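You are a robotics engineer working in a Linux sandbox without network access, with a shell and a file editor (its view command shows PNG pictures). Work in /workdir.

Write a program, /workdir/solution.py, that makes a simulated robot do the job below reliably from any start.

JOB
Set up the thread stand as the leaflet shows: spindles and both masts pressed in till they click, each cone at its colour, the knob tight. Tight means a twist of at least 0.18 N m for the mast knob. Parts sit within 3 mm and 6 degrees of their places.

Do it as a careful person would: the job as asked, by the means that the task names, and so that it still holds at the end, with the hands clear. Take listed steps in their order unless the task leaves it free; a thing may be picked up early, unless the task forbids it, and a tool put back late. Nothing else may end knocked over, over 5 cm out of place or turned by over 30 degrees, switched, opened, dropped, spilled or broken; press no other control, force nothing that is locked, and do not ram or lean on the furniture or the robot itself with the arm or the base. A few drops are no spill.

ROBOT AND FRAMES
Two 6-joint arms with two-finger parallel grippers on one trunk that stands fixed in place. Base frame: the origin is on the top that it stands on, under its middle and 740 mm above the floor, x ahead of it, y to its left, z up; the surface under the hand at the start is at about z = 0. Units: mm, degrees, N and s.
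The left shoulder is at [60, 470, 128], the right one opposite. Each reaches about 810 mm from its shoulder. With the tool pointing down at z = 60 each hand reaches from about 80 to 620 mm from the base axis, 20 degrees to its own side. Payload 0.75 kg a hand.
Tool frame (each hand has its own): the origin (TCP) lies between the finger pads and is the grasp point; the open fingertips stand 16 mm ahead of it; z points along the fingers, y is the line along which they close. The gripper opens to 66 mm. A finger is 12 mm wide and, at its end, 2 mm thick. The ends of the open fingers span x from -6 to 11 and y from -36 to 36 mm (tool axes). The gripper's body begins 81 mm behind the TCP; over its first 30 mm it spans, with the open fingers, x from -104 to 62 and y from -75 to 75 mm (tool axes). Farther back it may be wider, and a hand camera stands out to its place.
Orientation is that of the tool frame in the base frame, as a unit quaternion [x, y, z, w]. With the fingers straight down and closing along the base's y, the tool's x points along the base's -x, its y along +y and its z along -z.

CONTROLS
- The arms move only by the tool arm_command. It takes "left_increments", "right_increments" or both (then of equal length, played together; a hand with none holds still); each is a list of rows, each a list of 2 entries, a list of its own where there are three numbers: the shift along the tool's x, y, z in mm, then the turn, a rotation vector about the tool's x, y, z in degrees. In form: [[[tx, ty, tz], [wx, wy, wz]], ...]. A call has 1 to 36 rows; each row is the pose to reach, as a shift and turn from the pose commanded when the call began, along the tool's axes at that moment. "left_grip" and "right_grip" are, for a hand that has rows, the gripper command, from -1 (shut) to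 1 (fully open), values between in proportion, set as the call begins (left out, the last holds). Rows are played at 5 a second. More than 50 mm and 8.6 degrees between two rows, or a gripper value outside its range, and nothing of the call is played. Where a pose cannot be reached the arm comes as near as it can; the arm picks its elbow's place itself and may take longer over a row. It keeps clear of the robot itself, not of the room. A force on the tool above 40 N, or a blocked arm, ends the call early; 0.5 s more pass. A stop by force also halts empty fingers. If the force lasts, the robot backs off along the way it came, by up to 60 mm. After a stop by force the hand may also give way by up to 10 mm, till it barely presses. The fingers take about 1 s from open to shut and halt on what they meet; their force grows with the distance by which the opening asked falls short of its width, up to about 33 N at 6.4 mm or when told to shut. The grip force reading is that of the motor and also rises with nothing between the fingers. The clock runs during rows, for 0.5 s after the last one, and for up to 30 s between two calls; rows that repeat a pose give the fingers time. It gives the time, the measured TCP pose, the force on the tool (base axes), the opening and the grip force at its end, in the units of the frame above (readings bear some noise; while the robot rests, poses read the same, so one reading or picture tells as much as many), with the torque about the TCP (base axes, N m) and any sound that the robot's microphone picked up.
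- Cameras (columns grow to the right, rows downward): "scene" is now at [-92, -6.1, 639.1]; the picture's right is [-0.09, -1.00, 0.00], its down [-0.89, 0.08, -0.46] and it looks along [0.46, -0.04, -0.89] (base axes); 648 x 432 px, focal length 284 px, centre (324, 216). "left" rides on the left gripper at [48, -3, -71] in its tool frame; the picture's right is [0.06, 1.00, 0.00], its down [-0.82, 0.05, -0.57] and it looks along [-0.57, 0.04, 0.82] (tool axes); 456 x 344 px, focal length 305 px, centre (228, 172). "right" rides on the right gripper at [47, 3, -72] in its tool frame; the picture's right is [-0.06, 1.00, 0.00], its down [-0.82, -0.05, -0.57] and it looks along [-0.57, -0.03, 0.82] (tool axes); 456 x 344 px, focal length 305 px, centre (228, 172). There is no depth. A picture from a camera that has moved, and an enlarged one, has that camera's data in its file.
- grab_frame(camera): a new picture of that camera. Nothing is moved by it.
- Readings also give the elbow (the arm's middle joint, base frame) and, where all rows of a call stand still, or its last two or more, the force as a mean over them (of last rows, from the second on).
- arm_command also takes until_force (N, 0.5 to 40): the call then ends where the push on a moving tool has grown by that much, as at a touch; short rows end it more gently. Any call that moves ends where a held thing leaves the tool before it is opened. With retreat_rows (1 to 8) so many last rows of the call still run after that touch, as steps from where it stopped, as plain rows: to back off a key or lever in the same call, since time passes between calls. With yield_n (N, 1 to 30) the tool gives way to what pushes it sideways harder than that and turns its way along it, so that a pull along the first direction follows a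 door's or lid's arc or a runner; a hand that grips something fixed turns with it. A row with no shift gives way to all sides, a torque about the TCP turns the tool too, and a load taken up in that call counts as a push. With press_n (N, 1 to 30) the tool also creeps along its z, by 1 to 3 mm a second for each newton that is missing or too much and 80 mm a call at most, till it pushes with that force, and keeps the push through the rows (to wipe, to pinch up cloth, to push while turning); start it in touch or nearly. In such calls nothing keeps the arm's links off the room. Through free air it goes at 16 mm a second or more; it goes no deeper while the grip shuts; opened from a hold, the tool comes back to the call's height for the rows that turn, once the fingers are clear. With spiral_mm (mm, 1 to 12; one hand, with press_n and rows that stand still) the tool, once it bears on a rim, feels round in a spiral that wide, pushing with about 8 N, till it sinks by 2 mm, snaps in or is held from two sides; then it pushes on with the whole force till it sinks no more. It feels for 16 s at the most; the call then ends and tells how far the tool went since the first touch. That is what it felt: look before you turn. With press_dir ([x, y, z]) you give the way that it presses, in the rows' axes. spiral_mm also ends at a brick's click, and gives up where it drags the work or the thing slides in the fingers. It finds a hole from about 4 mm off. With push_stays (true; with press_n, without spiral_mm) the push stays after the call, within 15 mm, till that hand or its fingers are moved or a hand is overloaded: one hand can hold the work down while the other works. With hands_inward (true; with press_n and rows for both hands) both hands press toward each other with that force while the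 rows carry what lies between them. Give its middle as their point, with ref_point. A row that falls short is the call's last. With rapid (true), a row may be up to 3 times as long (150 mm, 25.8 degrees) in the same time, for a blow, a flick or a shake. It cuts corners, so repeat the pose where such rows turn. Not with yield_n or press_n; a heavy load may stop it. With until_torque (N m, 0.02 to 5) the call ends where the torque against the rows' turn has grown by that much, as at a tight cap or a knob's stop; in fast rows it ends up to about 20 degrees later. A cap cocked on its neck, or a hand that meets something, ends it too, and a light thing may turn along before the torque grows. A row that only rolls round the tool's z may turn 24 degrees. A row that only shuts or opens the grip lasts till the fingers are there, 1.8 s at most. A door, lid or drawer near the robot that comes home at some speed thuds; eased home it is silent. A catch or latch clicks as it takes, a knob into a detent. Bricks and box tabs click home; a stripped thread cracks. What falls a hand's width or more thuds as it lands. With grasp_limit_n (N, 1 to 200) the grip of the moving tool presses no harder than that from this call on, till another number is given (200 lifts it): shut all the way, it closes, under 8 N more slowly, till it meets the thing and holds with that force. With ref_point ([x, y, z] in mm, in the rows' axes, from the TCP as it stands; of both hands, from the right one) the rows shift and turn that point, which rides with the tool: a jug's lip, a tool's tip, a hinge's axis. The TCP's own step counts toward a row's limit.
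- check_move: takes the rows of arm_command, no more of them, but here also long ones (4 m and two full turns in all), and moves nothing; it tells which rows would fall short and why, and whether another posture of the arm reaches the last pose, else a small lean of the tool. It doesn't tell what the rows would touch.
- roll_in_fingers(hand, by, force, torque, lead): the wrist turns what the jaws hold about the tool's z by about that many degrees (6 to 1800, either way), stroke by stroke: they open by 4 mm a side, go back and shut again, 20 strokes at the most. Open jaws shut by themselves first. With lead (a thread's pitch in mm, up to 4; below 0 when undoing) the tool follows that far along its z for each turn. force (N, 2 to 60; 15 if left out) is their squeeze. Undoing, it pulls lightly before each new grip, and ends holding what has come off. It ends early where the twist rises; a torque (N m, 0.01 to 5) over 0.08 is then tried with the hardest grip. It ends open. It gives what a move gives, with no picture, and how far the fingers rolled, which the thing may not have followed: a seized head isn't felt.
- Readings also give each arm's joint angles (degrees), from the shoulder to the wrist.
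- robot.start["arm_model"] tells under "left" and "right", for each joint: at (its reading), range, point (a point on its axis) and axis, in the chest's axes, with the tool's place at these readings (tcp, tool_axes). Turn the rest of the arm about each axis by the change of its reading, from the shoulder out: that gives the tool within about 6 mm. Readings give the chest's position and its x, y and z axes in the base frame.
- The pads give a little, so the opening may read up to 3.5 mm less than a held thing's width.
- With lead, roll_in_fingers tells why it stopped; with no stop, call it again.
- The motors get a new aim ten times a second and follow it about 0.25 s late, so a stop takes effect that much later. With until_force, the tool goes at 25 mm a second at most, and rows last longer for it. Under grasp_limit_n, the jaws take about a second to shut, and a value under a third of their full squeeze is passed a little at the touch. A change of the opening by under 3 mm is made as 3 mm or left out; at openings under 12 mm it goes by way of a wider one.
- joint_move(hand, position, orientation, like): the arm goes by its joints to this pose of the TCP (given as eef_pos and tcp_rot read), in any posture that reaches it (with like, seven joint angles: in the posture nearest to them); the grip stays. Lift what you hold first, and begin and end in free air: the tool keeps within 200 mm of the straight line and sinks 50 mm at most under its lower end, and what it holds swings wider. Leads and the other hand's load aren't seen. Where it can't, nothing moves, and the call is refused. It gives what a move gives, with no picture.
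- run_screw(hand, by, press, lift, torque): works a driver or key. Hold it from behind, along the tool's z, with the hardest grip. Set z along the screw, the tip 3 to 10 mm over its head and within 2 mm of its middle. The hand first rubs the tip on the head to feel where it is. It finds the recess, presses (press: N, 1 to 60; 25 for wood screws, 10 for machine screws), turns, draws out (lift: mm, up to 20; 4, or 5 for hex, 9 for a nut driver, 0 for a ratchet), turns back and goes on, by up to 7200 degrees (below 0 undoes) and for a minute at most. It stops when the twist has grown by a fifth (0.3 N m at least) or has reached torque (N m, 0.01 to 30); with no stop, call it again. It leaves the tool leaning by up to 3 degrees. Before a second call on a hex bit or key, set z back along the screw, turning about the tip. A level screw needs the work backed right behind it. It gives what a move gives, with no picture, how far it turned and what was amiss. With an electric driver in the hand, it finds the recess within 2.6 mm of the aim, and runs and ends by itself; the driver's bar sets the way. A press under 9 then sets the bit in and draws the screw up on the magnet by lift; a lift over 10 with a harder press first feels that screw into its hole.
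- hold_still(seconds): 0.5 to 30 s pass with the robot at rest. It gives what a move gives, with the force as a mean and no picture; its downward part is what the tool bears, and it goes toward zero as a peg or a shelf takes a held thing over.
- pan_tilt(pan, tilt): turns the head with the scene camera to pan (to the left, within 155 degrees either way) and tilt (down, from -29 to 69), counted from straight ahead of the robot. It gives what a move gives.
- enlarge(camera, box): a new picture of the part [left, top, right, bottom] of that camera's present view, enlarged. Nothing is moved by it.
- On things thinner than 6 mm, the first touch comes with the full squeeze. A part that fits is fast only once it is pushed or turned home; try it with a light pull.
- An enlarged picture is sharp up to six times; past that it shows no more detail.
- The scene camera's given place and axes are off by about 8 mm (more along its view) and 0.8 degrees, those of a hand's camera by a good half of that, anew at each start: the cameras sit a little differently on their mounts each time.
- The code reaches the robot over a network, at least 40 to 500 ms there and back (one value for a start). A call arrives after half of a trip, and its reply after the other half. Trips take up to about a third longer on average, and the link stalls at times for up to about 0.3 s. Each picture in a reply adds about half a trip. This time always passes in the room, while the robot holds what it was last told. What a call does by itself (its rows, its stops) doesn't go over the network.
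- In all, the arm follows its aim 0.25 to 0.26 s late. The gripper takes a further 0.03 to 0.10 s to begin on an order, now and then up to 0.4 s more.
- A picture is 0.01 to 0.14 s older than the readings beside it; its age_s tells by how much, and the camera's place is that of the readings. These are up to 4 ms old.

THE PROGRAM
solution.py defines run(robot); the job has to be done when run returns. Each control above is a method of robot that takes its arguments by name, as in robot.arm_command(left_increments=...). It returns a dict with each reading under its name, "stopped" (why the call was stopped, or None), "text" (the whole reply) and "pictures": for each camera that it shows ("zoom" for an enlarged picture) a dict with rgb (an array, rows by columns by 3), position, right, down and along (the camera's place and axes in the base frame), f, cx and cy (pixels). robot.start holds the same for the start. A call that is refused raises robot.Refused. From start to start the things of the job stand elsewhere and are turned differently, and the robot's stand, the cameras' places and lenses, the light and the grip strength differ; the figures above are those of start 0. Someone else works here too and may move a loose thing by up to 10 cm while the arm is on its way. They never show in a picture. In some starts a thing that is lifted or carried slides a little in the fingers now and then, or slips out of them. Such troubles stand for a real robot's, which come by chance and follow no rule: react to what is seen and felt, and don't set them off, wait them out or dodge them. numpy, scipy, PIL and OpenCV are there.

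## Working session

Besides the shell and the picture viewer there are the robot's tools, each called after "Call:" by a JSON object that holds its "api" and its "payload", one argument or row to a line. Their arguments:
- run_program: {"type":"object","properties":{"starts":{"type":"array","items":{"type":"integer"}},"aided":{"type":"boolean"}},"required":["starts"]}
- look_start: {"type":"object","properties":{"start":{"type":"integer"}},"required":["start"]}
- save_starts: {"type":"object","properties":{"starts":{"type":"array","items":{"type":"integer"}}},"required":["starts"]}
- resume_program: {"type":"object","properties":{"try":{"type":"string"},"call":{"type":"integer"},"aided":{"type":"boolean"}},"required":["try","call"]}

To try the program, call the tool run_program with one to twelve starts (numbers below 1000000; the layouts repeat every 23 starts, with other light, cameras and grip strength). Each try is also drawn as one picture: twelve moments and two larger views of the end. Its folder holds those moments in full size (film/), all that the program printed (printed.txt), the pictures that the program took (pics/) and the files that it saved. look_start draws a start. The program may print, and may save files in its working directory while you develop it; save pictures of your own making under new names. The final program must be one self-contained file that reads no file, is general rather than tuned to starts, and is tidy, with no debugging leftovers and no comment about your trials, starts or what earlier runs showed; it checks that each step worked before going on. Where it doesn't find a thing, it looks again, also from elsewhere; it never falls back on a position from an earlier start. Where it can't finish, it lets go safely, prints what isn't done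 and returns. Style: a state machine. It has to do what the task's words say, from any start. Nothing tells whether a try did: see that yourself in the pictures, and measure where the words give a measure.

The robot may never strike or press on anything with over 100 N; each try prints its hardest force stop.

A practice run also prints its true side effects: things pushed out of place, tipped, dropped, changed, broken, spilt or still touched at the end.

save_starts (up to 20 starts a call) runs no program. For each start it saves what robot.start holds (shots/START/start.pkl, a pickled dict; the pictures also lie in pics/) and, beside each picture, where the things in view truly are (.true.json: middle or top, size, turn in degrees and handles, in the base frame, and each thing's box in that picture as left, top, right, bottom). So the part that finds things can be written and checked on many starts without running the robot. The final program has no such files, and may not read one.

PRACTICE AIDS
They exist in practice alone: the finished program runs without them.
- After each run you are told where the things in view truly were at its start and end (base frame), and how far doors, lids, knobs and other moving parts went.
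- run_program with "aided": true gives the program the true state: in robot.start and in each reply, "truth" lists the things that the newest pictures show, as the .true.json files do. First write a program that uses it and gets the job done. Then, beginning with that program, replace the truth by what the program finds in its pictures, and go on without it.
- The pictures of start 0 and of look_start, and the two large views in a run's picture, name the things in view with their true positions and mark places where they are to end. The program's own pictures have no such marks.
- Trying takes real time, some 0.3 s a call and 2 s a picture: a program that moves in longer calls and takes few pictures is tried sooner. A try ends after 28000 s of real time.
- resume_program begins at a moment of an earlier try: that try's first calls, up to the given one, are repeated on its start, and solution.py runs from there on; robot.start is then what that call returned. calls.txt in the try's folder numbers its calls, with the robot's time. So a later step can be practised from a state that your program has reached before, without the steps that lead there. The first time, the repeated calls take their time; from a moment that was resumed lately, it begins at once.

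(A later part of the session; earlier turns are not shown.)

```bash
cd /workdir && sed -n 1,420p src/h_job.py
```

```text
# ---------------------------------------------------------------- the state machine

WIGGLES = [(0, 0, 0), (1.3, 0, 3), (-1.3, 0, -3), (0, 1.3, 0), (0, -1.3, 0)]   # mm, mm and degrees
TIGHT = 0.23    # N m as read, with a margin over what the job asks


class Job:
    """Each state does one step, checks that it worked, and returns the next state."""

    MOST_STEPS = 400
    MOST_SETBACKS = 9   # without another part getting home in between

    def __init__(self, robot):
        self.rig, self.world = Rig(robot), World()
        self.overview = None        # the latest picture of the whole table
        self.was_short = False      # whether a part was missing in it
        self.complete = None        # the last picture before it with no part missing
        self.lost_at = None         # where a part was last known to be
        self.hunts = 0              # how many have been in vain
        self.calibrated_at = None   # the base's pose when the arms were last calibrated on it
        self.base_goal = None       # where the base is being slid to
        self.pull = self.carry = None
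        self.held = None            # the pose of the carried part in the tool's frame
        self.doubtful = None        # a part that may or may not be in its place on the stand
        self.busy = None            # the hand that set out last
        self.hopeless = False       # whether there have been too many setbacks to go on

    def run(self, state):
        setbacks = []
        for _ in range(self.MOST_STEPS):
            dump(self, state)  #DEV
            try:
                state = state()
            except (Setback, ValueError, TypeError, cv2.error) as setback:
                if not isinstance(setback, Setback): import traceback; log("CRASH", traceback.format_exc()); print("CRASH")  #DEV
                print(f"{state.__name__}: {setback}")
                log("SETBACK", state.__name__, setback)  #DEV
                if len(setbacks) >= DEV_SETBACKS: break  #DEV
                setbacks.append(sum(t.home for t in self.world.fitted))
                if self.busy:
                    self.world.shunned = self.world.shunned[-3:] + [self.rig.arms[self.busy].pose()]
                spent = setbacks.count(setbacks[-1]) - self.MOST_SETBACKS
                self.hopeless, state = self.hopeless or spent >= 0, self.recover if spent < 3 else None
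            if state is None:
                break
        pickle.dump(TRACE, open("trace.pkl", "wb"))  #DEV
        self.report()

    # ------------------------------------------------------------ states

    def begin(self):
        self.rig.call("pan_tilt", pan=0, tilt=62)
        for hand, arm in self.rig.arms.items():
            arm.swing(PARK[hand], 66)
        return self.survey

    def survey(self):
        self.look_over()
        if self.calibrated_at is None or not self.world.fitted and effort(self.calibrated_at, self.world.base.pose) > 30:
            return self.calibrate
        return self.choose

    def calibrate(self):
        calibration, world = self.rig.calibration, self.world
        calibration.base_has_moved(world.base.pose)
        calibration.add(self.overview, Fit([self.overview], base_shape, world.base.pose, spread(5, 12, DEG, 0.03)))
        for arm in self.rig.arms.values():
            self.calibrate_arm(arm, thorough=self.calibrated_at is None)
        log("calibration", calibration.residuals, calibration.x[-3:], *[calibration.offsets(h) / DEG for h in HANDS], *[calibration.x[calibration.MOUNT[h]][:3] for h in HANDS])  #DEV
        self.overview.pose = calibration.camera("scene", self.overview.reported)
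        self.calibrated_at = calibration.base()
        world.wall_distance = None
        world.survey(self.overview)
        return self.choose

    def choose(self):
        world = self.world
        if self.held is not None:
            return self.replan
        if self.doubtful:
            return self.inspect
        unfinished = next((t for t in world.fitted if not t.home), None)
        if unfinished:
            return self.tighten if unfinished.kind is KNOB else self.press
        if due(world) is None:
            return self.finish
        parts = [t for t in world.racked() + world.loose if t.kind is due(world)]
        if not parts or (world.missing() and not self.hunts):
            return self.hunt if self.hunts < 3 else self.give_up
        if any(thing.suspect for thing in parts):
            return self.review
        if due(world) in (SPINDLE, HOLDER) and (self.base_goal is not None or not workable(world.base.pose, 14)):
            return self.make_room
        self.carry = (None if world.fitted else plan_clearing(world)) or plan_fitting(world, parts)
        return self.pick

    def hunt(self):
        """Looks for a missing part, which may have fallen over or onto something."""
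        self.look_over()
        for thing in self.world.missing()[:1]:
            if not any(self.examine(guess, 0.6 - 0.08 * self.hunts) for guess in self.guesses(thing)):
                self.hunts += 1
                raise Setback(f"the {thing} is nowhere to be seen")
        self.hunts = 0
        return self.choose

    def review(self):
        """Has a close look at a part that may have rolled on, or that a hand did not find as the overview shows it."""
        thing = next(t for t in self.world.loose if t.suspect and t.kind is due(self.world))
        thing.suspect, self.lost_at = False, thing.middle()
        if not self.examine(thing) and not thing.is_astray():
            self.world.put(thing)
        return self.choose

    def make_room(self):
        """Plans the next pull on the base, or first clears a part out of its way."""
        move = None if self.base_goal is None else Move(self.world, self.base_goal)
        if move is None or move.pulls is None:
            move = plan_move(self.world)
        self.base_goal = move.goal if move.pulls else None
        if not move.pulls:
            return self.survey
        if not move.in_the_way:
            self.pull = move.pulls[0]
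            return self.haul
        for thing in move.in_the_way:
            self.carry = plan_set_aside(self.world, thing, move.end, move.swept())
            if self.carry:
                return self.pick
        raise Setback(f"there is no room to set the {move.in_the_way[0]} aside")

    def haul(self):
        pull, base, arm = self.pull, self.world.base, self.rig.arms[self.pull.hand]
        self.travel(arm, backed(base.pose @ pull.grip, 45), 66)
        self.sight_base(self.look(arm, base), 8)
        poses = [base.pose @ inv(pull.poses[0]) @ B @ pull.grip for B in pull.poses]
        arm.ease(poses[0], (24, 14, 0), -poses[0][:3, 2])
        self.grip(arm, base, 2 * SEAT_RADIUS)
        way = (poses[-1] - poses[0])[:3, 3] / gap(poses[-1], poses[0])
        arm.haul(poses[1:], way * (10 + 8 * abs(way @ base.pose[:3, 0])) + UP * 4)
        uncovered = footprint(base.pose, BASE.solids, 15)
        reached = min(poses, key=lambda T: gap(T, arm.pose()))
        self.world.move_base(shifted(reached @ inv(pull.grip), (apply(arm.pose(), PAD) - apply(reached, PAD)) * (1, 1, 0)))
        self.world.bare |= uncovered
        arm.set_opening(66)
        arm.glide(backed(arm.pose(), 55))
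        self.sight_base(self.look(arm, base), 20, about=apply(arm.pose(), PAD))
        return self.make_room

    def pick(self):
        carry, thing = self.carry, self.carry.thing
        kind, arm, at = thing.kind, self.rig.arms[carry.hand], thing.pose @ flat(0, 0, carry.pick_spin)
        log("pick", thing, thing.pose[:3, 3], "lean %.0f" % (lean_of(at) / DEG), "to", carry.seat, carry.goal[:3, 3], "lean %.0f" % (lean_of(carry.goal) / DEG), carry.hand, "tilt %.0f %.0f" % (carry.pick_tilt / DEG, carry.tilt / DEG), "cost %.1f" % carry.cost)  #DEV

        def tool(back=0.0):
            return backed(grasp(at, kind, 0, carry.pick_tilt), back)
        self.travel(arm, tool(stand_off(kind)), wide_for(kind))
        at = self.sight_part(arm, thing, at, 14)
        arm.glide(tool(stand_off(kind) - 10), tool(9), step=10)
        at = self.sight_part(arm, thing, at, 4)
        arm.ease(tool(), (4, 0), -arm.pose()[:3, 2])
        arm.settle(tool(), 1.5)
        if kind in CLICK_IN and at[2, 2] < 0.5 and thing.middle()[2] < 12:
            arm.feel_down(6)    # a thin rod lying on the table is held well only with the fingertips right down
        if arm.touches():
            arm.relax()
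        self.grip(arm, thing, kind.width)
        x, _, z = apply(holding(kind, 0, carry.pick_tilt) @ inv(arm.pose()) @ at, UP * kind.grip) - UP * kind.grip
        log("      held", twist(holding(kind, 0, carry.pick_tilt) @ inv(arm.pose()) @ at) / np.r_[1, 1, 1, DEG, DEG, DEG])  #DEV
        self.held = inv(holding(kind, 0, carry.tilt)) @ pose((x, 0, z))
        self.world.take(thing)
        arm.glide(shifted(arm.pose(), UP * carry.rise_at_pick()), step=6)
        return self.place

    def place(self):
        carry, thing = self.carry, self.carry.thing
        kind, arm, clicks = thing.kind, self.rig.arms[carry.hand], self.rig.clicks

        def target(rise=0.0):
            goal = carry.goal if carry.seat is None else seated(kind, self.world.base.pose, carry.seat)
            return shifted(goal @ flat(0, 0, carry.place_spin) @ inv(self.held), UP * rise)
        self.travel(arm, target(carry.rise_at_goal()))
        for _ in range(5):
            view = self.look(arm, self.world.base)
            if is_upright(thing.pose):
                self.sight_held(arm, view)
            if carry.seat is not None:
                self.sight_base(view, 3)
            if gap(arm.pose(), target()) < 10 and arm.pose()[2, 3] > target(carry.depth() + 6)[2, 3]:
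                short = self.lower(arm, target(), carry.depth())
                if short < (kind.drop if carry.depth() else 25):
                    break
                arm.glide(shifted(arm.pose(), UP * (carry.rise_at_goal() - short)), step=8)
            else:
                arm.glide(target(carry.rise_at_goal()), step=6)
        else:
            raise Setback(f"the {thing} does not go into its place")
        arm.relax()
        thing.pose, thing.seat, thing.slot = target() @ self.held, carry.seat, carry.slot
        thing.home = carry.seat is not None and self.rig.clicks > clicks
        self.carry, self.held, self.doubtful = None, None, None if carry.seat is None else thing
        self.world.put(thing)
        arm.set_opening(wide_for(kind))
        arm.glide(backed(arm.pose(), stand_off(kind) - 8), step=10)
        if self.doubtful and self.is_in_place(arm, thing):
            self.accept(thing)
        if not is_upright(carry.goal) and not self.examine(thing):
            self.lost_at = thing.middle()
            raise Setback(f"the {thing} has rolled away")
        return self.choose

    def replan(self):
        """Finds another way to set down the part in hand: where it was going, else where it came from."""
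        carry, thing = self.carry, self.carry.thing
        if carry.seat is not None:
            carry.goal = seated(thing.kind, self.world.base.pose, carry.seat)
        carry.tries += 1
        if carry.tries > 2 or not carry.plan_placing(self.world.obstacles()):
            self.carry = plan_putting_down(self.world, carry)
        return self.place

    def inspect(self):
        """Looks at the place where the doubtful part should be."""
        thing = self.doubtful
        thing.pose = seated(thing.kind, self.world.base.pose, thing.seat)
        for hand, T in plan_inspection(thing, self.world.obstacles(thing)):
            self.travel(self.rig.arms[hand], T, 66)
            if self.is_in_place(self.rig.arms[hand], thing):
                self.accept(thing)
                return self.choose
        self.world.fitted = [t for t in self.world.fitted if t is not thing]
        self.doubtful = None
        raise Setback(f"the {thing} is not in its place")

    def press(self):
        thing = next(t for t in self.world.fitted if not t.home)

        def top():
            return apply(seated(thing.kind, self.world.base.pose, thing.seat), UP * (thing.kind.height + 1))
        hand, T = plan_press(top(), self.world.obstacles(thing), self.busy)
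        log("press", thing, hand)  #DEV
        arm, planned, fresh = self.rig.arms[hand], top(), hand != self.busy
        self.travel(arm, shifted(T, UP * 14), 0)
        if fresh:
            self.sight_base(self.look(arm, self.world.base), 3)
        T = shifted(T, top() - planned)
        arm.ease(T, (8, 3))
        arm.settle(shifted(T, UP * 3))
        thing.home = arm.press()
        firm = abs(arm.pose()[2, 3] - T[2, 3] + 1) < 4
        arm.glide(shifted(T, UP * 16), step=6)
        thing.presses += firm
        thing.home |= thing.presses > 1     # it stays put under the hardest push, so it has clicked before
        if not thing.home:
            self.doubtful = thing
            raise Setback(f"the {thing} did not click")
        return self.choose

    def tighten(self):
        knob = self.doubtful = self.world.fitted[-1]
        hand = min(HANDS, key=lambda hand: norm(knob.pose[:3, 3] - SHOULDER[hand]))
        arm, out = self.rig.arms[hand], knob.pose[:3, 3] - SHOULDER[hand]
        self.travel(arm, tool_down(knob.pose[:3, 3] + UP * 38, np.arctan2(out[1], out[0])), 46)
        knob.pose = self.sight_part(arm, knob, knob.pose, 4)
        hold = np.r_[knob.pose[:2, 3], KNOB.seat + 18.5]
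        for stroke in range(14):
            arm.roll(-150 * DEG, 23 * DEG)
            if stroke == 0:
                arm.ease(tool_down(hold, heading_of(arm.pose())), (8, 3, 0))
            arm.settle(tool_down(hold, heading_of(arm.pose())), 1.8)
            self.grip(arm, knob, KNOB.width)
            if stroke == 0:
                arm.bear_down(4)    # until the thread has taken, the knob could be lifted off
            if arm.roll(150 * DEG, 12 * DEG, until_torque=0.15):
                knob.home = arm.wring(TIGHT + 0.05) >= TIGHT
            elif stroke == 0:
                arm.relax()
            arm.set_opening(44)
            if knob.home:
                self.doubtful = None
                arm.glide(shifted(arm.pose(), UP * 22), step=8)
                return self.choose
        raise Setback("the knob does not come tight")

    def recover(self):
        """Draws the busy hand out of trouble; it keeps a part that it still holds."""
        if self.busy is None:
            return self.finish if self.hopeless else self.survey
        arm, carry = self.rig.arms[self.busy], self.carry
        arm.relax()
        if self.held is None and carry:
            self.carry, self.lost_at = None, carry.thing.middle()
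            self.world.forget(carry.thing)
        elif self.held is not None and arm.opening() < 0.7 * carry.thing.kind.width:
            self.held = self.carry = self.world.carried = None
            self.lost_at = arm.pose()[:3, 3] * (1, 1, 0)
            if carry.seat is not None and gap(arm.pose(), carry.goal) < 90:
                self.doubtful = Thing(carry.thing.kind, carry.goal, carry.thing.colour, seat=carry.seat)
        if self.held is not None:
            rise = carry.goal[2, 3] + carry.rise_at_goal() - (arm.pose() @ self.held)[2, 3]
            if rise > 3 and gap(arm.pose() @ self.held, carry.goal) < 30:
                arm.glide(shifted(arm.pose(), UP * rise), step=8)
        else:
            arm.set_opening(min(max(arm.opening() + 16, 30), 66))
            if clearance(arm.hand, arm.pose(), arm.opening(), self.obstacles()) < 12:
                self.back_off(arm)
        return self.give_up if self.hopeless else self.survey

    def give_up(self):
        """Sets down what is in hand and parks."""
        if self.held is not None:
            self.carry = plan_putting_down(self.world, self.carry)
            self.place()
        return self.finish

    def finish(self):
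        for arm in self.rig.arms.values():
            self.park(arm)
        return None

    def report(self):
        undone = [f"{len(seats_for(kind)) - done} x {kind.name}" for kind in ORDER
                  if (done := sum(t.kind is kind and t.home for t in self.world.fitted)) < len(seats_for(kind))]
        print("Not done: " + ", ".join(undone) if undone else "The thread stand is set up.")

    # ------------------------------------------------------------ moving

    def obstacles(self):
        """The obstacles for a way, with a doubtful part taken to be there."""
        return Obstacles(self.world.things() + [self.doubtful] * bool(self.doubtful), self.world.wall_distance)

    def park(self, arm):
        if effort(arm.pose(), PARK[arm.hand]) > 40:
            self.travel(arm, PARK[arm.hand], parking=True)

    def travel(self, arm, T, opening=None, parking=False, margin=16.0):
        """Takes a hand to T by a clear way, with the other one parked."""
        if not parking:
            self.park(next(other for other in self.rig.arms.values() if other is not arm))
        carrying = self.held is not None and arm.hand == self.carry.hand
        load = apply(self.held, self.carry.thing.kind.skin) if carrying else None
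        widest = max(arm.opening(), opening or 0)
        self.busy = arm.hand
        route = find_route(arm.hand, arm.pose(), T, widest, self.obstacles(), load, margin)
        arm.glide(*route, step=28 if carrying else 36, opening=opening)

    def back_off(self, arm):
        ways = [backed(arm.pose(), by) for by in (45, 30, 15)] + [shifted(arm.pose(), UP * by) for by in (30, 15)]
        arm.glide(next((T for T in ways if joint_margin(inverse(arm.hand, T)) > -5 * DEG), arm.pose()), step=10)

    def grip(self, arm, thing, width):
        if abs(arm.set_opening(0) - width + 1) > 3.5:
            raise Setback(f"the fingers did not get hold of the {thing}")

    def lower(self, arm, T, depth):
        """Lowers the held part into its place, wiggling it if it sticks; tells how far it stays short of T."""
        arm.ease(T, (depth + 9, depth + 3))
        arm.settle(shifted(T, UP * (depth + 3)))
        kind, wiggles, about = self.carry.thing.kind, list(WIGGLES) if depth else [], T @ self.held
        for _ in range(16):
            short, sticks = arm.pose()[2, 3] - T[2, 3], arm.force()[2] > arm.TOUCH
            if short < (kind.drop - 1 if sticks else 0.7) or (sticks and not wiggles):
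                break
            if sticks:
                x, y, yaw = wiggles.pop(0)
                S = about @ flat(x, y, yaw * DEG * bool(kind.sides)) @ inv(self.held)
                arm.glide(shifted(S, UP * (short - 4)), step=6)
            else:
                arm.ease(T, [-0.5 if short < 9 else max(short - (7 if short > depth else 22), 5)])
        return arm.pose()[2, 3] - T[2, 3]

    def accept(self, thing):
        """Books a part as being in its place; one that has to click or be tightened is not home yet."""
        self.doubtful, thing.home = None, thing.home or thing.kind not in CLICK_IN + (KNOB,)
        if thing not in self.world.fitted:
            self.world.put(thing)

    # ------------------------------------------------------------ looking

    def look(self, arm, at):
        view = arm.look(spare=0 if self.held is None else 6)
        for thing in self.world.things():
            if not thing.same(at):
                thing.hide_in(view)
        return view

    def look_over(self):
        for arm in self.rig.arms.values():
            self.park(arm)
        if self.overview and not self.was_short:
            self.complete = self.overview
        self.overview = self.rig.overview()
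        self.world.survey(self.overview)
        self.was_short = bool(self.world.missing())
        for thing in self.world.loose:
            thing.suspect = not is_upright(thing.pose) or (self.lost_at is not None and norm((thing.middle() - self.lost_at)[:2]) < 30)

    def looks_at(self, point, count, distances):
        """Views of a point from the hand that is nearest to it."""
        for hand in sorted(HANDS, key=lambda hand: norm(point - SHOULDER[hand])):
            poses = plan_looks(hand, [point], self.obstacles(), count, 25, distances)
            for T in poses:
                self.travel(self.rig.arms[hand], T, 66)
                yield self.rig.arms[hand].look()
            if poses:
                return

    def outlooks(self):
        """Views to hunt in, each with an earlier one to compare it with: the overview, then the hands' views."""
        for arm in self.rig.arms.values():
            arm.hide_in(self.overview)
        yield from ((self.overview, earlier) for earlier in dict.fromkeys([self.complete, None]))
        start = self.world.base.middle() if self.lost_at is None else self.lost_at
        points = [np.array([x, y, 0.0]) for x in (130, 370, 600) for y in (-420, -140, 140, 420)]
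        for point in [start] + sorted(points, key=lambda point: norm(point - start)):
            yield from ((view, None) for view in self.looks_at(point, 1 + (point is start), (250, 330)))

    def guesses(self, thing):
```

```bash
cd /workdir && sed -n 420,540p src/h_job.py; cat src/i_dev.py; cat build.py; cat ed.py
```

```text
    def guesses(self, thing):
        """Where a missing part may be, view by view, and no place twice."""
        tried = []
        for view, earlier in self.outlooks():
            fresh = [guess for guess in self.world.hunt(view, thing, earlier)
                     if all(norm(guess.middle() - point) > 25 for point in tried)][:3]
            tried += [guess.middle() for guess in fresh]
            yield from fresh

    def examine(self, thing, least=0.45):
        """Finds a loose part's pose from close by, from three sides; forgets the part if it is not there."""
        world, middle = self.world, thing.middle()
        world.forget(thing)
        world.put(thing)
        views = list(self.looks_at(middle, 3, 150 + thing.kind.height / 4 + np.array([0, 40])))
        world.forget(thing)
        for view in views:
            world.hide_in(view)
        fit = views and identify(views, thing.kind, middle, world.holes(thing.kind))
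        if fit: [note("examine_" + thing.kind.name.split()[-1], view, fit.shape, thing.pose, fit) for view in views]  #DEV
        if not fit or fit.quality < least:
            return False
        thing.pose = levelled(thing.kind, fit.pose)
        world.put(thing)
        return True

    def calibrate_arm(self, arm, thorough):
        calibration, base, views = self.rig.calibration, self.world.base, []
        targets = apply(base.pose, [(x, 0, SEAT_TOP) for x in (-110, -50, 0, 50, 110)])
        for T in plan_looks(arm.hand, targets, self.world.obstacles(), 7 if thorough else 3, 35):
            self.travel(arm, T, 66, margin=32)
            view = self.look(arm, base)
            swing = np.array([0, 0, 0, 11, 11, 9]) * DEG * (1 if thorough else 0.3)
            guess = search(view, base_shape, base.pose, swing, about=view.pose, step=5)[0][0]
            fit = Fit([view], base_shape, guess, spread(10, 15, 3 * DEG, 3 * DEG), reaches=(16, 12, 8, 5, 3, 2, 2))
            note("calib", view, base_shape, base.pose, fit)  #DEV
            views.append(view)
            if fit.quality > 0.55 and fit.count > 60:
                calibration.add(view, fit)
                self.world.move_base(calibration.base())
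        if thorough:
            view = views[0]
            view.rgb, view.blurred, view.pose = np.max([v.rgb for v in views], 0), {}, calibration.mount(arm.hand)
            view.cover[:] = -np.inf
            guess = search(view, open_fingers_shape, np.eye(4), (9, 9, 9, 0, 0, 0), step=4)[0][0]
            fit = Fit([view], open_fingers_shape, guess, spread(3, 3, 0.5 * DEG, 0.5 * DEG))
            note("fingers", view, open_fingers_shape, np.eye(4), fit)  #DEV
            if fit.quality > 0.5:
                calibration.add(view, fit, of_base=False)
                self.world.move_base(calibration.base())

    def sight_base(self, view, span, about=None):
        base = self.world.base
        if len(outline_in(view, base_shape, base.pose)[0]) < 30:
            return
        pivot = base.pose if about is None else pose((*about[:2], 0))
        fit = locate(view, base_shape, base.pose, (span, span, 0, 0, 0, span * 0.008 * (about is not None)),
                     spread(min(span, 5), yaw=min(span, 5) / 200), pivot)
        note("base", view, base_shape, base.pose, fit)  #DEV
        if fit.quality < 0.45:
            raise Setback("the base is not where it was")
        self.world.move_base(fit.pose)

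    def sight_part(self, arm, thing, at, span):
        """The pose of a part that stands within span of at, as the hand's camera sees it."""
        if not is_upright(at):
            return at
        kind, view = thing.kind, self.look(arm, thing)
        yaw = span * {BAR: 0.004, MAST: 0.005, EXTENSION: 0.025}.get(kind, 0)
        loose = spread(3, kind.width / 12, 0.3 * DEG, yaw, kind.grip)
        fit = locate(view, kind.shape, at, (span, span, 0, 0, 0, yaw), loose)
        note(kind.name.split()[-1], view, kind.shape, at, fit)  #DEV
        if kind is KNOB and fit.quality > 0.3 and has_hole(view, fit.pose @ UPTURNED):
            thing.pose, self.carry = fit.pose @ UPTURNED, None
            raise Setback("the knob is upside down")
        if fit.quality < (0.42 if span > 4 else 0.3):
            raise Setback(f"the {thing} is not where it was")
        return levelled(kind, fit.pose)

    def is_in_place(self, arm, thing):
        kind, view = thing.kind, self.look(arm, thing)
        fit = locate(view, kind.shape, thing.pose, (3, 3, 0, 0, 0, 0), spread(2, 2, DEG, 0.03 * bool(kind.sides)))
        note("placed_" + kind.name.split()[-1], view, kind.shape, thing.pose, fit)  #DEV
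        return fit.quality > 0.42 and abs(fit.pose[2, 3] - thing.pose[2, 3]) < (8 if kind is KNOB else 4)

    def sight_held(self, arm, view):
        """Finds how the part sits in the fingers: as before, or slid along them."""
        kind, before = self.carry.thing.kind, arm.pose() @ self.held

        def fit_from(x, z, slack):
            guess = before @ pose((x, 0, z + kind.grip), rot_y(0.4 * DEG * x)) @ pose(-UP * kind.grip)
            pitch = 4 * DEG if kind is BAR else (0.8 + 0.8 * slack) * DEG
            loose = spread((slack, 0.6), slack, (0.7 * DEG, pitch), 0.01 * bool(kind.sides), kind.grip)
            fit = Fit([view], kind.shape, guess, loose, reaches=(8, 5, 3, 3))
            x, _, z = apply(inv(before) @ fit.pose, UP * kind.grip) - UP * kind.grip
            fit.quality -= 0.25 * abs(x) / kind.width + 0.015 * max(z, 0)   # it is likelier to have slid down
            return fit
        fit = fit_from(0, 0, 0.9)
        if fit.quality < 0.82:
            across, down = int(kind.width / 13), min(0.3 * kind.height + 3, 24)
            slides = itertools.product(4.5 * np.arange(-across, across + 1), np.arange(6.5, -down, -2.5))
            slid = max((fit_from(x, z, 1.5) for x, z in slides), key=lambda fit: fit.quality)
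            fit = slid if slid.quality > fit.quality + 0.1 else fit
        note("held_" + kind.name.split()[-1], view, kind.shape, before, fit)  #DEV
        if fit.quality > 0.42:
            self.held = inv(arm.pose()) @ fit.pose
        view.hide(apply(arm.pose() @ self.held, kind.skin))


def run(robot):
    if resume(robot): return  #DEV
    job = Job(robot)
    job.run(job.begin)
import os, pickle  #DEV
DEV_SETBACKS = 9  #DEV
TRACE = []  #DEV
KINDS = {k.name: k for k in ORDER + (BASE, RACK)}  #DEV
class _P(pickle.Pickler):  #DEV
    def persistent_id(self, o): return ("kind", o.name) if isinstance(o, Kind) else ("obj", type(o).__name__, o.__dict__, id(o)) if type(o).__name__ in ("Thing", "World", "Carry", "Pull", "Calibration") else None  #DEV
class _U(pickle.Unpickler):  #DEV
    memo_ = None  #DEV
    def persistent_load(self, p):  #DEV
        if p[0] == "kind": return KINDS[p[1]]  #DEV
        self.memo_ = self.memo_ or {}  #DEV
        if p[3] not in self.memo_: o = object.__new__(globals()[p[1]]); o.__dict__.update(p[2]); self.memo_[p[3]] = o  #DEV
        return self.memo_[p[3]]  #DEV
def dump(job, state):  #DEV
    n = getattr(job.rig, "calls", 0); log("== #%d %s t=%.0f" % (n, state.__name__, job.rig.reading["time"]))  #DEV
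    if state.__name__ in ("choose", "make_room", "calibrate"): return  #DEV
    os.makedirs("st", exist_ok=True); pickle.dump(TRACE, open("trace.pkl", "wb"))  #DEV
    d = {k: v for k, v in job.__dict__.items() if k not in ("rig", "overview", "complete")}  #DEV
    with open("st/%04d.pkl" % n, "wb") as f: _P(f).dump((state.__name__, d, job.rig.calibration, {h: a.aim for h, a in job.rig.arms.items()}, n))  #DEV
def resume(robot):  #DEV
    if not os.path.exists("/workdir/resume.pkl") or robot.start["time"] == 0: return False  #DEV
    Calibration.__init__ = lambda *a: None; job = Job(robot)  #DEV
    name, d, job.rig.calibration, aims, job.rig.calls = _U(open("/workdir/resume.pkl", "rb")).load()  #DEV
    job.__dict__.update(d)  #DEV
    for h in HANDS: job.rig.arms[h].aim = aims[h]  #DEV
    job.run(getattr(job, name)); return True  #DEV
def note(tag, view, shape, guess, fit):  #DEV
    d = twist(inv(guess) @ fit.pose) / np.r_[1, 1, 1, DEG, DEG, DEG]  #DEV
    log("   #%d %s q=%.2f n=%d" % (view.number, tag, fit.quality, fit.count), "d", d.round(1), "at", fit.pose[:3, 3].round(1))  #DEV
    if LOG is None: return  #DEV
    os.makedirs("dbg", exist_ok=True); img = view.rgb.copy()  #DEV
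    img[view.cover > 0] //= np.array([1, 1, 2], "u1")  #DEV
    for T, col in ((guess, (0, 255, 255)), (fit.pose, (255, 0, 0))):  #DEV
        for p in outline_in(view, shape, T)[1]: cv2.circle(img, (int((p[0] - .5) * 16), int((p[1] - .5) * 16)), 13, col, -1, cv2.LINE_AA, 4)  #DEV
    cv2.putText(img, "%d %s %.2f" % (view.number, tag, fit.quality), (4, 16), 0, .55, (255, 255, 0), 1)  #DEV
    cv2.imwrite("dbg/%04d_%s.jpg" % (view.number, tag), img[..., ::-1])  #DEV
    np.savez_compressed("dbg/%04d_%s.npz" % (view.number, tag), pose=view.pose, cover=view.cover, guess=guess, fit=fit.pose, rgb=view.rgb, f=view.f, centre=view.centre)  #DEV
"""build.py [exp/main.py ...] [--final] : concatenates src modules (+ experiment) into solution.py"""
import sys,glob
final='--final' in sys.argv
files=sorted(glob.glob('/workdir/src/[a-z]_*.py'))+[a for a in sys.argv[1:] if not a.startswith('--')]
text=''.join(open(f).read() for f in files)
if final: text=''.join(l for l in text.splitlines(True) if '#DEV' not in l)
compile(text,'solution.py','exec')
open('/workdir/solution.py','w').write(text); print(len(text.splitlines()),'lines')
def edit(p,*pairs):
    p='/workdir/src/'+p; s=open(p).read()
    for a,b in zip(pairs[::2],pairs[1::2]):
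        assert s.count(a)==1,(p,a,s.count(a))
        s=s.replace(a,b)
    open(p,'w').write(s)
```

```bash
cd /workdir && cat src/c_shapes.py; grep -rhoi "heard.*" runs/04*/printed.txt runs/04*/*/printed.txt runs/04*/log.txt 2>/dev/null | sed 's/[0-9]//g' | sort | uniq -c | sort -rn | head -20; ls runs | tail -5; ls runs/045_start134
```

```text
# ---------------------------------------------------------------- the parts

# Each part's frame lies in the middle of its underside. The base's x runs along its row of seats.
SEATS = {"orange": -145.0, "teal": -60.0, "purple": 60.0, "yellow": 145.0}
SEAT_RADIUS, SEAT_TOP, PLATE_TOP, SOCKET_TOP = 28.0, 23.2, 11.3, 39.0
TAG_Y = -41.2


def base_shape(o):
    for x in SEATS.values():
        o.ring((x, 0, SEAT_TOP), SEAT_RADIUS, BRIGHT, 28)
        o.ring((x, 0, SEAT_TOP - 0.5), 3.64, DARK, 10, facing=(-0.2, 2))
        o.rectangle((x, TAG_Y, PLATE_TOP), (19.6, 7.1), ANY, 5)
    o.rectangle((0, -3.45, PLATE_TOP), (184.25, 48.05), BRIGHT, 9, near=False)
    o.rectangle((0, 0, SOCKET_TOP), (14.2, 14.2), BRIGHT, 6)
    o.rectangle((0, 0, SOCKET_TOP), (7.9, 7.9), DARK, 4)


def rack_shape(o):
    o.rectangle((0, 0, 25), (97, 20), RED, 5, near=False)
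    o.rectangle((0, 0, 0), (97, 20), RED, 5, far=False)


def spindle_shape(o):
    o.ring((0, 0, 87), 3.5, GREY if norm(o.eye - UP * 87) > 75 else ANY, 28)
    o.ring((0, 0, 10), 5.8, ANY, 16, facing=(0.1, 2))
    o.flanks(5.8, 14, 5.8, 78, ANY, 8)


def holder_shape(o):
    o.ring((0, 0, 32), 6.4, DARK, 16)
    o.ring((0, 0, 32), 13.2, BLACK, 24, facing=(-2, -0.4))
    o.ring((0, 0, 32), 13.2, BRIGHT, 16, facing=(-0.1, 2))
    o.ring((0, 0, 4), 23.9, BLACK, 40, facing=(-0.3, 0))
    o.ring((0, 0, 0), 23.9, BLACK, 40, facing=(0, 2))


def cone_shape(o):
    o.ring((0, 0, 86.5), 12.8, BRIGHT, 28, facing=(0.15, 2))
    if o.eye[2] - 95 < 0.3 * norm(o.eye[:2]):
        return CONE.silhouette(o)
    o.ring((0, 0, 95), 12.8, BRIGHT, 28, facing=(-2, 0))
    o.ring((0, 0, 95), 8.8, DARK, 24)
    o.ring((0, 0, 82.7), 21.3, ANY, 32, facing=(-2, -0.2))
    o.ring((0, 0, 7), 29.8, ANY, 32, facing=(0, 2))
    o.flanks(29.8, 8, 21.8, 78, ANY, 14)


def mast_shape(o):
    o.rectangle((0, 0, 158), (4.7, 4.7), GREY, 1.5)
    o.rectangle((0, 0, 141), (7.7, 7.7), GREY, 2, far=False)
    o.post(7.7, 5, 141, ANY, 20)
    o.rectangle((0, 0, 0), (7.7, 7.7), ANY, 3, far=False)


def extension_shape(o):
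    o.ring((0, 0, 115), 1.9, ANY, 16, facing=(-2, -0.1))
    o.flanks(2.7, 108, 2.7, 113, ANY, 3)
    o.rectangle((0, 0, 104), (4.7, 4.7), ANY, 1.5, far=False)
    o.rectangle((0, 0, 90), (7.6, 7.6), GREY, 2, far=False)
    o.post(7.6, 45, 90, ANY, 8)
    o.rectangle((0, 0, 26.4), (7.7, 7.7), BRIGHT, 2, far=False)
    o.rectangle((0, 0, 0), (9.2, 9.2), BLACK, 2.5, far=False)
    o.post(9.2, 0, 20, BLACK, 5)


def bar_shape(o):
    o.rectangle((0, 0, 14), (160, 11.6), BLACK, 6, near=False)
    o.rectangle((0, 0, 0), (160, 11.6), BLACK, 6, far=False)
    o.rectangle((0, 0, 13.3), (5.15, 5.15), DARK, 2.5)
    for x in SEATS.values():
        o.ring((x, 0, 14.7), 6.9, BRIGHT, 14)
        o.ring((x, 0, 14.7), 2.8, DARK, 8)


def knob_shape(o):
    o.ring((0, 0, 16), 15, RED, 32, facing=(-2, 0))
    o.ring((0, 0, 0.7), 15, RED, 32, facing=(0.05, 2))
    o.ring((0, 0, 18), 13.06, ANY, 32)


def upturned_knob_shape(o):
    KNOB.silhouette(o)
    o.ring((0, 0, 0), 3, DARK, 32)


def finger_corners(opening, side):
    """A finger's corners as the hand's camera sees them, from its outer side round its tip."""
    corners = np.array([[15.97, 15.29, -20], [9.56, 1.22, 11.76], [6.7, -1.46, 11.76],
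                        [0.68, -1.5, 11.33], [-9.71, 1.12, -20]])
    return (corners + [0, opening / 2, 0]) * [1, side, 1]


def open_fingers_shape(o):
    for side in (-1, 1):
        outer, tip, front, back, inner = finger_corners(66, side)
        o.line(tip, outer, (1, 0, 1), DARK, 20)
        o.line(front, back, (0, -side, 0), DARK, 8)
        o.line(back, inner, (0, -side, 0), DARK, 20)


def block(half_x, half_y, bottom, top, x=0.0, y=0.0, radius=0.0):
    """A solid: an upright box, widened all round by radius."""
    return x, y, half_x, half_y, radius, bottom, top


def rod(radius, bottom, top, x=0.0, y=0.0):
    return block(0, 0, bottom, top, x, y, radius)


@functools.cache
def skin(solid, spacing=12.0):
    """Points all over a solid's sides."""
    x, y, half_x, half_y, radius, bottom, top = solid
    if radius:
        a = np.linspace(0, 2 * np.pi, max(8, int(7 * radius / spacing)), endpoint=False)
        rim = radius * np.c_[np.cos(a), np.sin(a)]
    else:
        xs, ys = (np.linspace(-h, h, int(2 * h / spacing) + 2) for h in (half_x, half_y))
        rim = np.array([(u, v) for u in xs for v in ys if abs(u) == half_x or abs(v) == half_y])
    heights = np.linspace(bottom, top, int((top - bottom) / (2 * spacing)) + 2)
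    return np.array([(x + u, y + v, z) for z in heights for u, v in rim])


@dataclass(eq=False)
class Kind:
    """A kind of thing: how it looks, and for a part how it is held and where it goes."""

    name: str
    shape: object
    solids: tuple
    patch: tuple = None     # the solid that shows the thing's colour
    profile: tuple = None   # its half width at some heights
    contrast: tuple = None  # what sets it off from its background
    sides: int = 0          # turns about z that leave it the same; 0 for a round thing
    grip: float = 0.0       # height of the fingers' hold on it
    width: float = 0.0      # its width there
    tilts: tuple = None     # how far the hand may be tilted on it, backward and forward
    entry: float = 0.0      # its height over the table where it meets its place on the stand
    seat: float = 0.0       # and where it is home
    drop: float = 4.0       # it may be let go this far above its seat

    def skin(self):
        return np.vstack([skin(solid) for solid in self.solids])

    @property
    def height(self):
        return max(solid[-1] for solid in self.solids)

    def sections(self):
        a = np.arange(self.sides or 24) * 2 * np.pi / (self.sides or 24) + np.pi / 4
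        rim = np.c_[np.cos(a), np.sin(a), 0 * a] * (np.sqrt(2) if self.sides else 1)
        return np.array([rim * half + UP * z for half, z in self.profile])

    def silhouette(self, o):
        """Its shape when it has fallen over. The sides of a square part mirror the table; only its upper face shows."""
        corners = np.argsort(self.sections[0] @ o.up)[-2 if self.sides else 0:]
        o.silhouette(self.sections[:, corners], self.contrast, 1.6 + self.height / 80)

    def lying(self):
        """Its pose on its side, with its middle over the origin and its top towards x."""
        half, z = np.transpose(self.profile)
        height, slope = min((np.max(half * np.cos(s) + (z - self.height / 2) * np.sin(s)), s) for s in np.arange(0, 30, 0.5) * DEG)
        return pose(UP * height, rot_y(np.pi / 2 + slope)) @ pose(-UP * self.height / 2)

    def rests(self):
        """The poses in which it can come to rest at the origin, each with its shape there."""
        rests = [(T, self.shape) for T in turned_round(max(2 * self.solids[0][2], 30), self.sides or np.inf)]
        if self.profile:
            rests += [(T @ self.lying, self.silhouette) for T in turned_round(max(self.height, 48))]
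        return rests + [(UPTURNED, upturned_knob_shape)] * (self is KNOB)

    def tumbles(self):
        """Likewise for when it has come down on something else, at any slant."""
        tumbles = []
        for lean in np.array([0, 13, 27, 50, 72, 90, 108]) * DEG if self.profile else ():
            slanted = pose(R=rot_y(lean)) @ pose(-UP * self.height / 2)
            slanted = shifted(slanted, -UP * apply(slanted, self.sections)[..., 2].min())
            tumbles += [(T @ slanted, self.shape if lean < 30 * DEG else self.silhouette)
                        for T in turned_round(max(self.height, 64) * np.sin(lean))]
        return tumbles


def turned_round(size, sides=1):
    """Turns about z, so close together that no heading of a thing of this size is missed."""
    period = 2 * np.pi / sides
    return [flat(0, 0, yaw) for yaw in np.linspace(0, period, int(period * size / 14) + 1, endpoint=False)]


BASE = Kind("base", base_shape,
            (block(185, 48.5, 0, PLATE_TOP, y=-3.5), block(14.2, 14.2, 0, SOCKET_TOP),
             *[rod(SEAT_RADIUS, 0, SEAT_TOP, x) for x in SEATS.values()]),
            patch=block(185, 48.5, 11, 12, y=-3.5), sides=1)
RACK = Kind("rack", rack_shape, (block(97, 20, 0, 25),), patch=block(97, 20, 5, 24), sides=2)
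SPINDLE = Kind("spindle", spindle_shape, (rod(5.8, 0, 87),),
               profile=((3.6, 0), (3.6, 10), (5.8, 10), (5.8, 81), (3.5, 87)), contrast=SHINY,
               grip=64, width=11.6, tilts=(-20 * DEG, 20 * DEG), entry=SEAT_TOP, seat=12.7)
HOLDER = Kind("cone holder", holder_shape, (rod(24, 0, 5), rod(17.5, 5, 32)), patch=rod(17, 2, 28),
              profile=((23.9, 0), (23.9, 4), (18, 4), (15, 30), (13.2, 32)), contrast=BLACK,
              grip=18, width=33.5, tilts=(-15 * DEG, 30 * DEG), entry=99.7, seat=SEAT_TOP, drop=20)
CONE = Kind("cone", cone_shape, (rod(30, 0, 30), rod(27.2, 30, 60), rod(23.8, 60, 83), rod(12.8, 83, 95)),
            profile=((23, 0), (23, 7), (29.5, 7), (21.3, 82), (12.8, 85.5), (12.8, 95)), contrast=ANY,
            patch=rod(23, 8, 70), grip=66, width=47, tilts=(-40 * DEG, 50 * DEG), entry=99.7, seat=26, drop=22)
MAST = Kind("lower mast", mast_shape, (block(8, 8, 0, 141), block(5, 5, 141, 158)), sides=4,
            profile=((7.8, 0), (7.8, 141), (4.8, 141), (4.8, 158)), contrast=ANY,
            grip=125, width=15.5, tilts=(-20 * DEG, 20 * DEG), entry=SOCKET_TOP, seat=12, drop=10)
EXTENSION = Kind("mast extension", extension_shape,
                 (block(9.5, 9.5, 0, 24), block(7.8, 7.8, 24, 90), block(5, 5, 90, 104), rod(3, 104, 115)),
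                 profile=((9.3, 0), (9.3, 22), (7.7, 22), (7.7, 90), (4.8, 90), (4.8, 104), (2.6, 104), (2.6, 115)), contrast=ANY,
                 patch=rod(9, 2, 20), sides=4, grip=68, width=15.3, tilts=(-20 * DEG, 20 * DEG), entry=170, seat=151.5)
BAR = Kind("guide bar", bar_shape, (block(160, 11.6, 0, 14.7),), patch=block(160, 11.6, 7, 14), sides=2,
           grip=9.5, width=23.2, tilts=(-15 * DEG, 15 * DEG), entry=266.5, seat=241.5, drop=5.5)
KNOB = Kind("knob", knob_shape, (rod(15, 0, 18),), patch=rod(14, 3, 17),
            profile=((15, 0), (15, 16), (13, 18)), contrast=RED,
            grip=12, width=29, tilts=(-30 * DEG, 30 * DEG), entry=266.5, seat=261)

ORDER = (SPINDLE, HOLDER, CONE, MAST, EXTENSION, BAR, KNOB)
CLICK_IN = (SPINDLE, MAST, EXTENSION)
UPTURNED = pose(UP * KNOB.height, rot_y(np.pi))

# Where the spindles and the lower mast stand in their rack, along it and up.
RACK_SLOTS = [(SPINDLE, x, 15.0) for x in (-77.0, -39.0, -1.0, 37.0)] + [(MAST, 77.0, 4.0)]


# ---------------------------------------------------------------- the hand

PAD = np.array([2.5, 0.0, 9.0])     # where the fingers hold a thing, in the tool's frame
TIPS = np.array([3.0, 0.0, 16.0])   # where the shut fingers end
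RAIL = block(24, 56, -120, -78)     # the fingers slide along it

# Points all over the hand but for its fingers: rail, wrist, camera and the housing opposite it.
PALM = np.vstack([skin(solid) for solid in (
    RAIL, block(12, 56, -120, -78), rod(34, -200, -120), block(20, 14, -95, -62, x=44),
    block(41, 24, -145, -85, x=-65), block(41, 12, -145, -85, x=-65))])


def finger_points(opening, side, back=-78.0):
    """Points all over a finger, from its tip to so far behind the TCP."""
    points = []
    for z in np.linspace(16, back, int((16 - back) / 12) + 1):
        s = (16 - z) / 94
        for x, y in itertools.product(np.linspace(-2 - 26 * s, 9.5 + 18 * s, 2 + int(4 * s)),
                                      np.linspace(-1.5 + 7 * s, 1.5 + 40 * s, 2 + int(2.9 * s))):
            points.append((x, side * (opening / 2 + y), z))
    return np.array(points)


@functools.cache
def hand_points(opening):
    return np.vstack([PALM, finger_points(opening, -1), finger_points(opening, 1)])
    151 heard: snap']
      4 heard: thud', 'stopped in row  (right hand): the held thing left the tool; the commanded pose is now the measured one']
      1 heard: thud']
      1 heard: pop']
045_start137
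045_start139
046_start134
047_start134
048_start134
calls.txt
dbg
film
film.png
log.txt
pics
printed.txt
solution.py
st
trace.pkl
```

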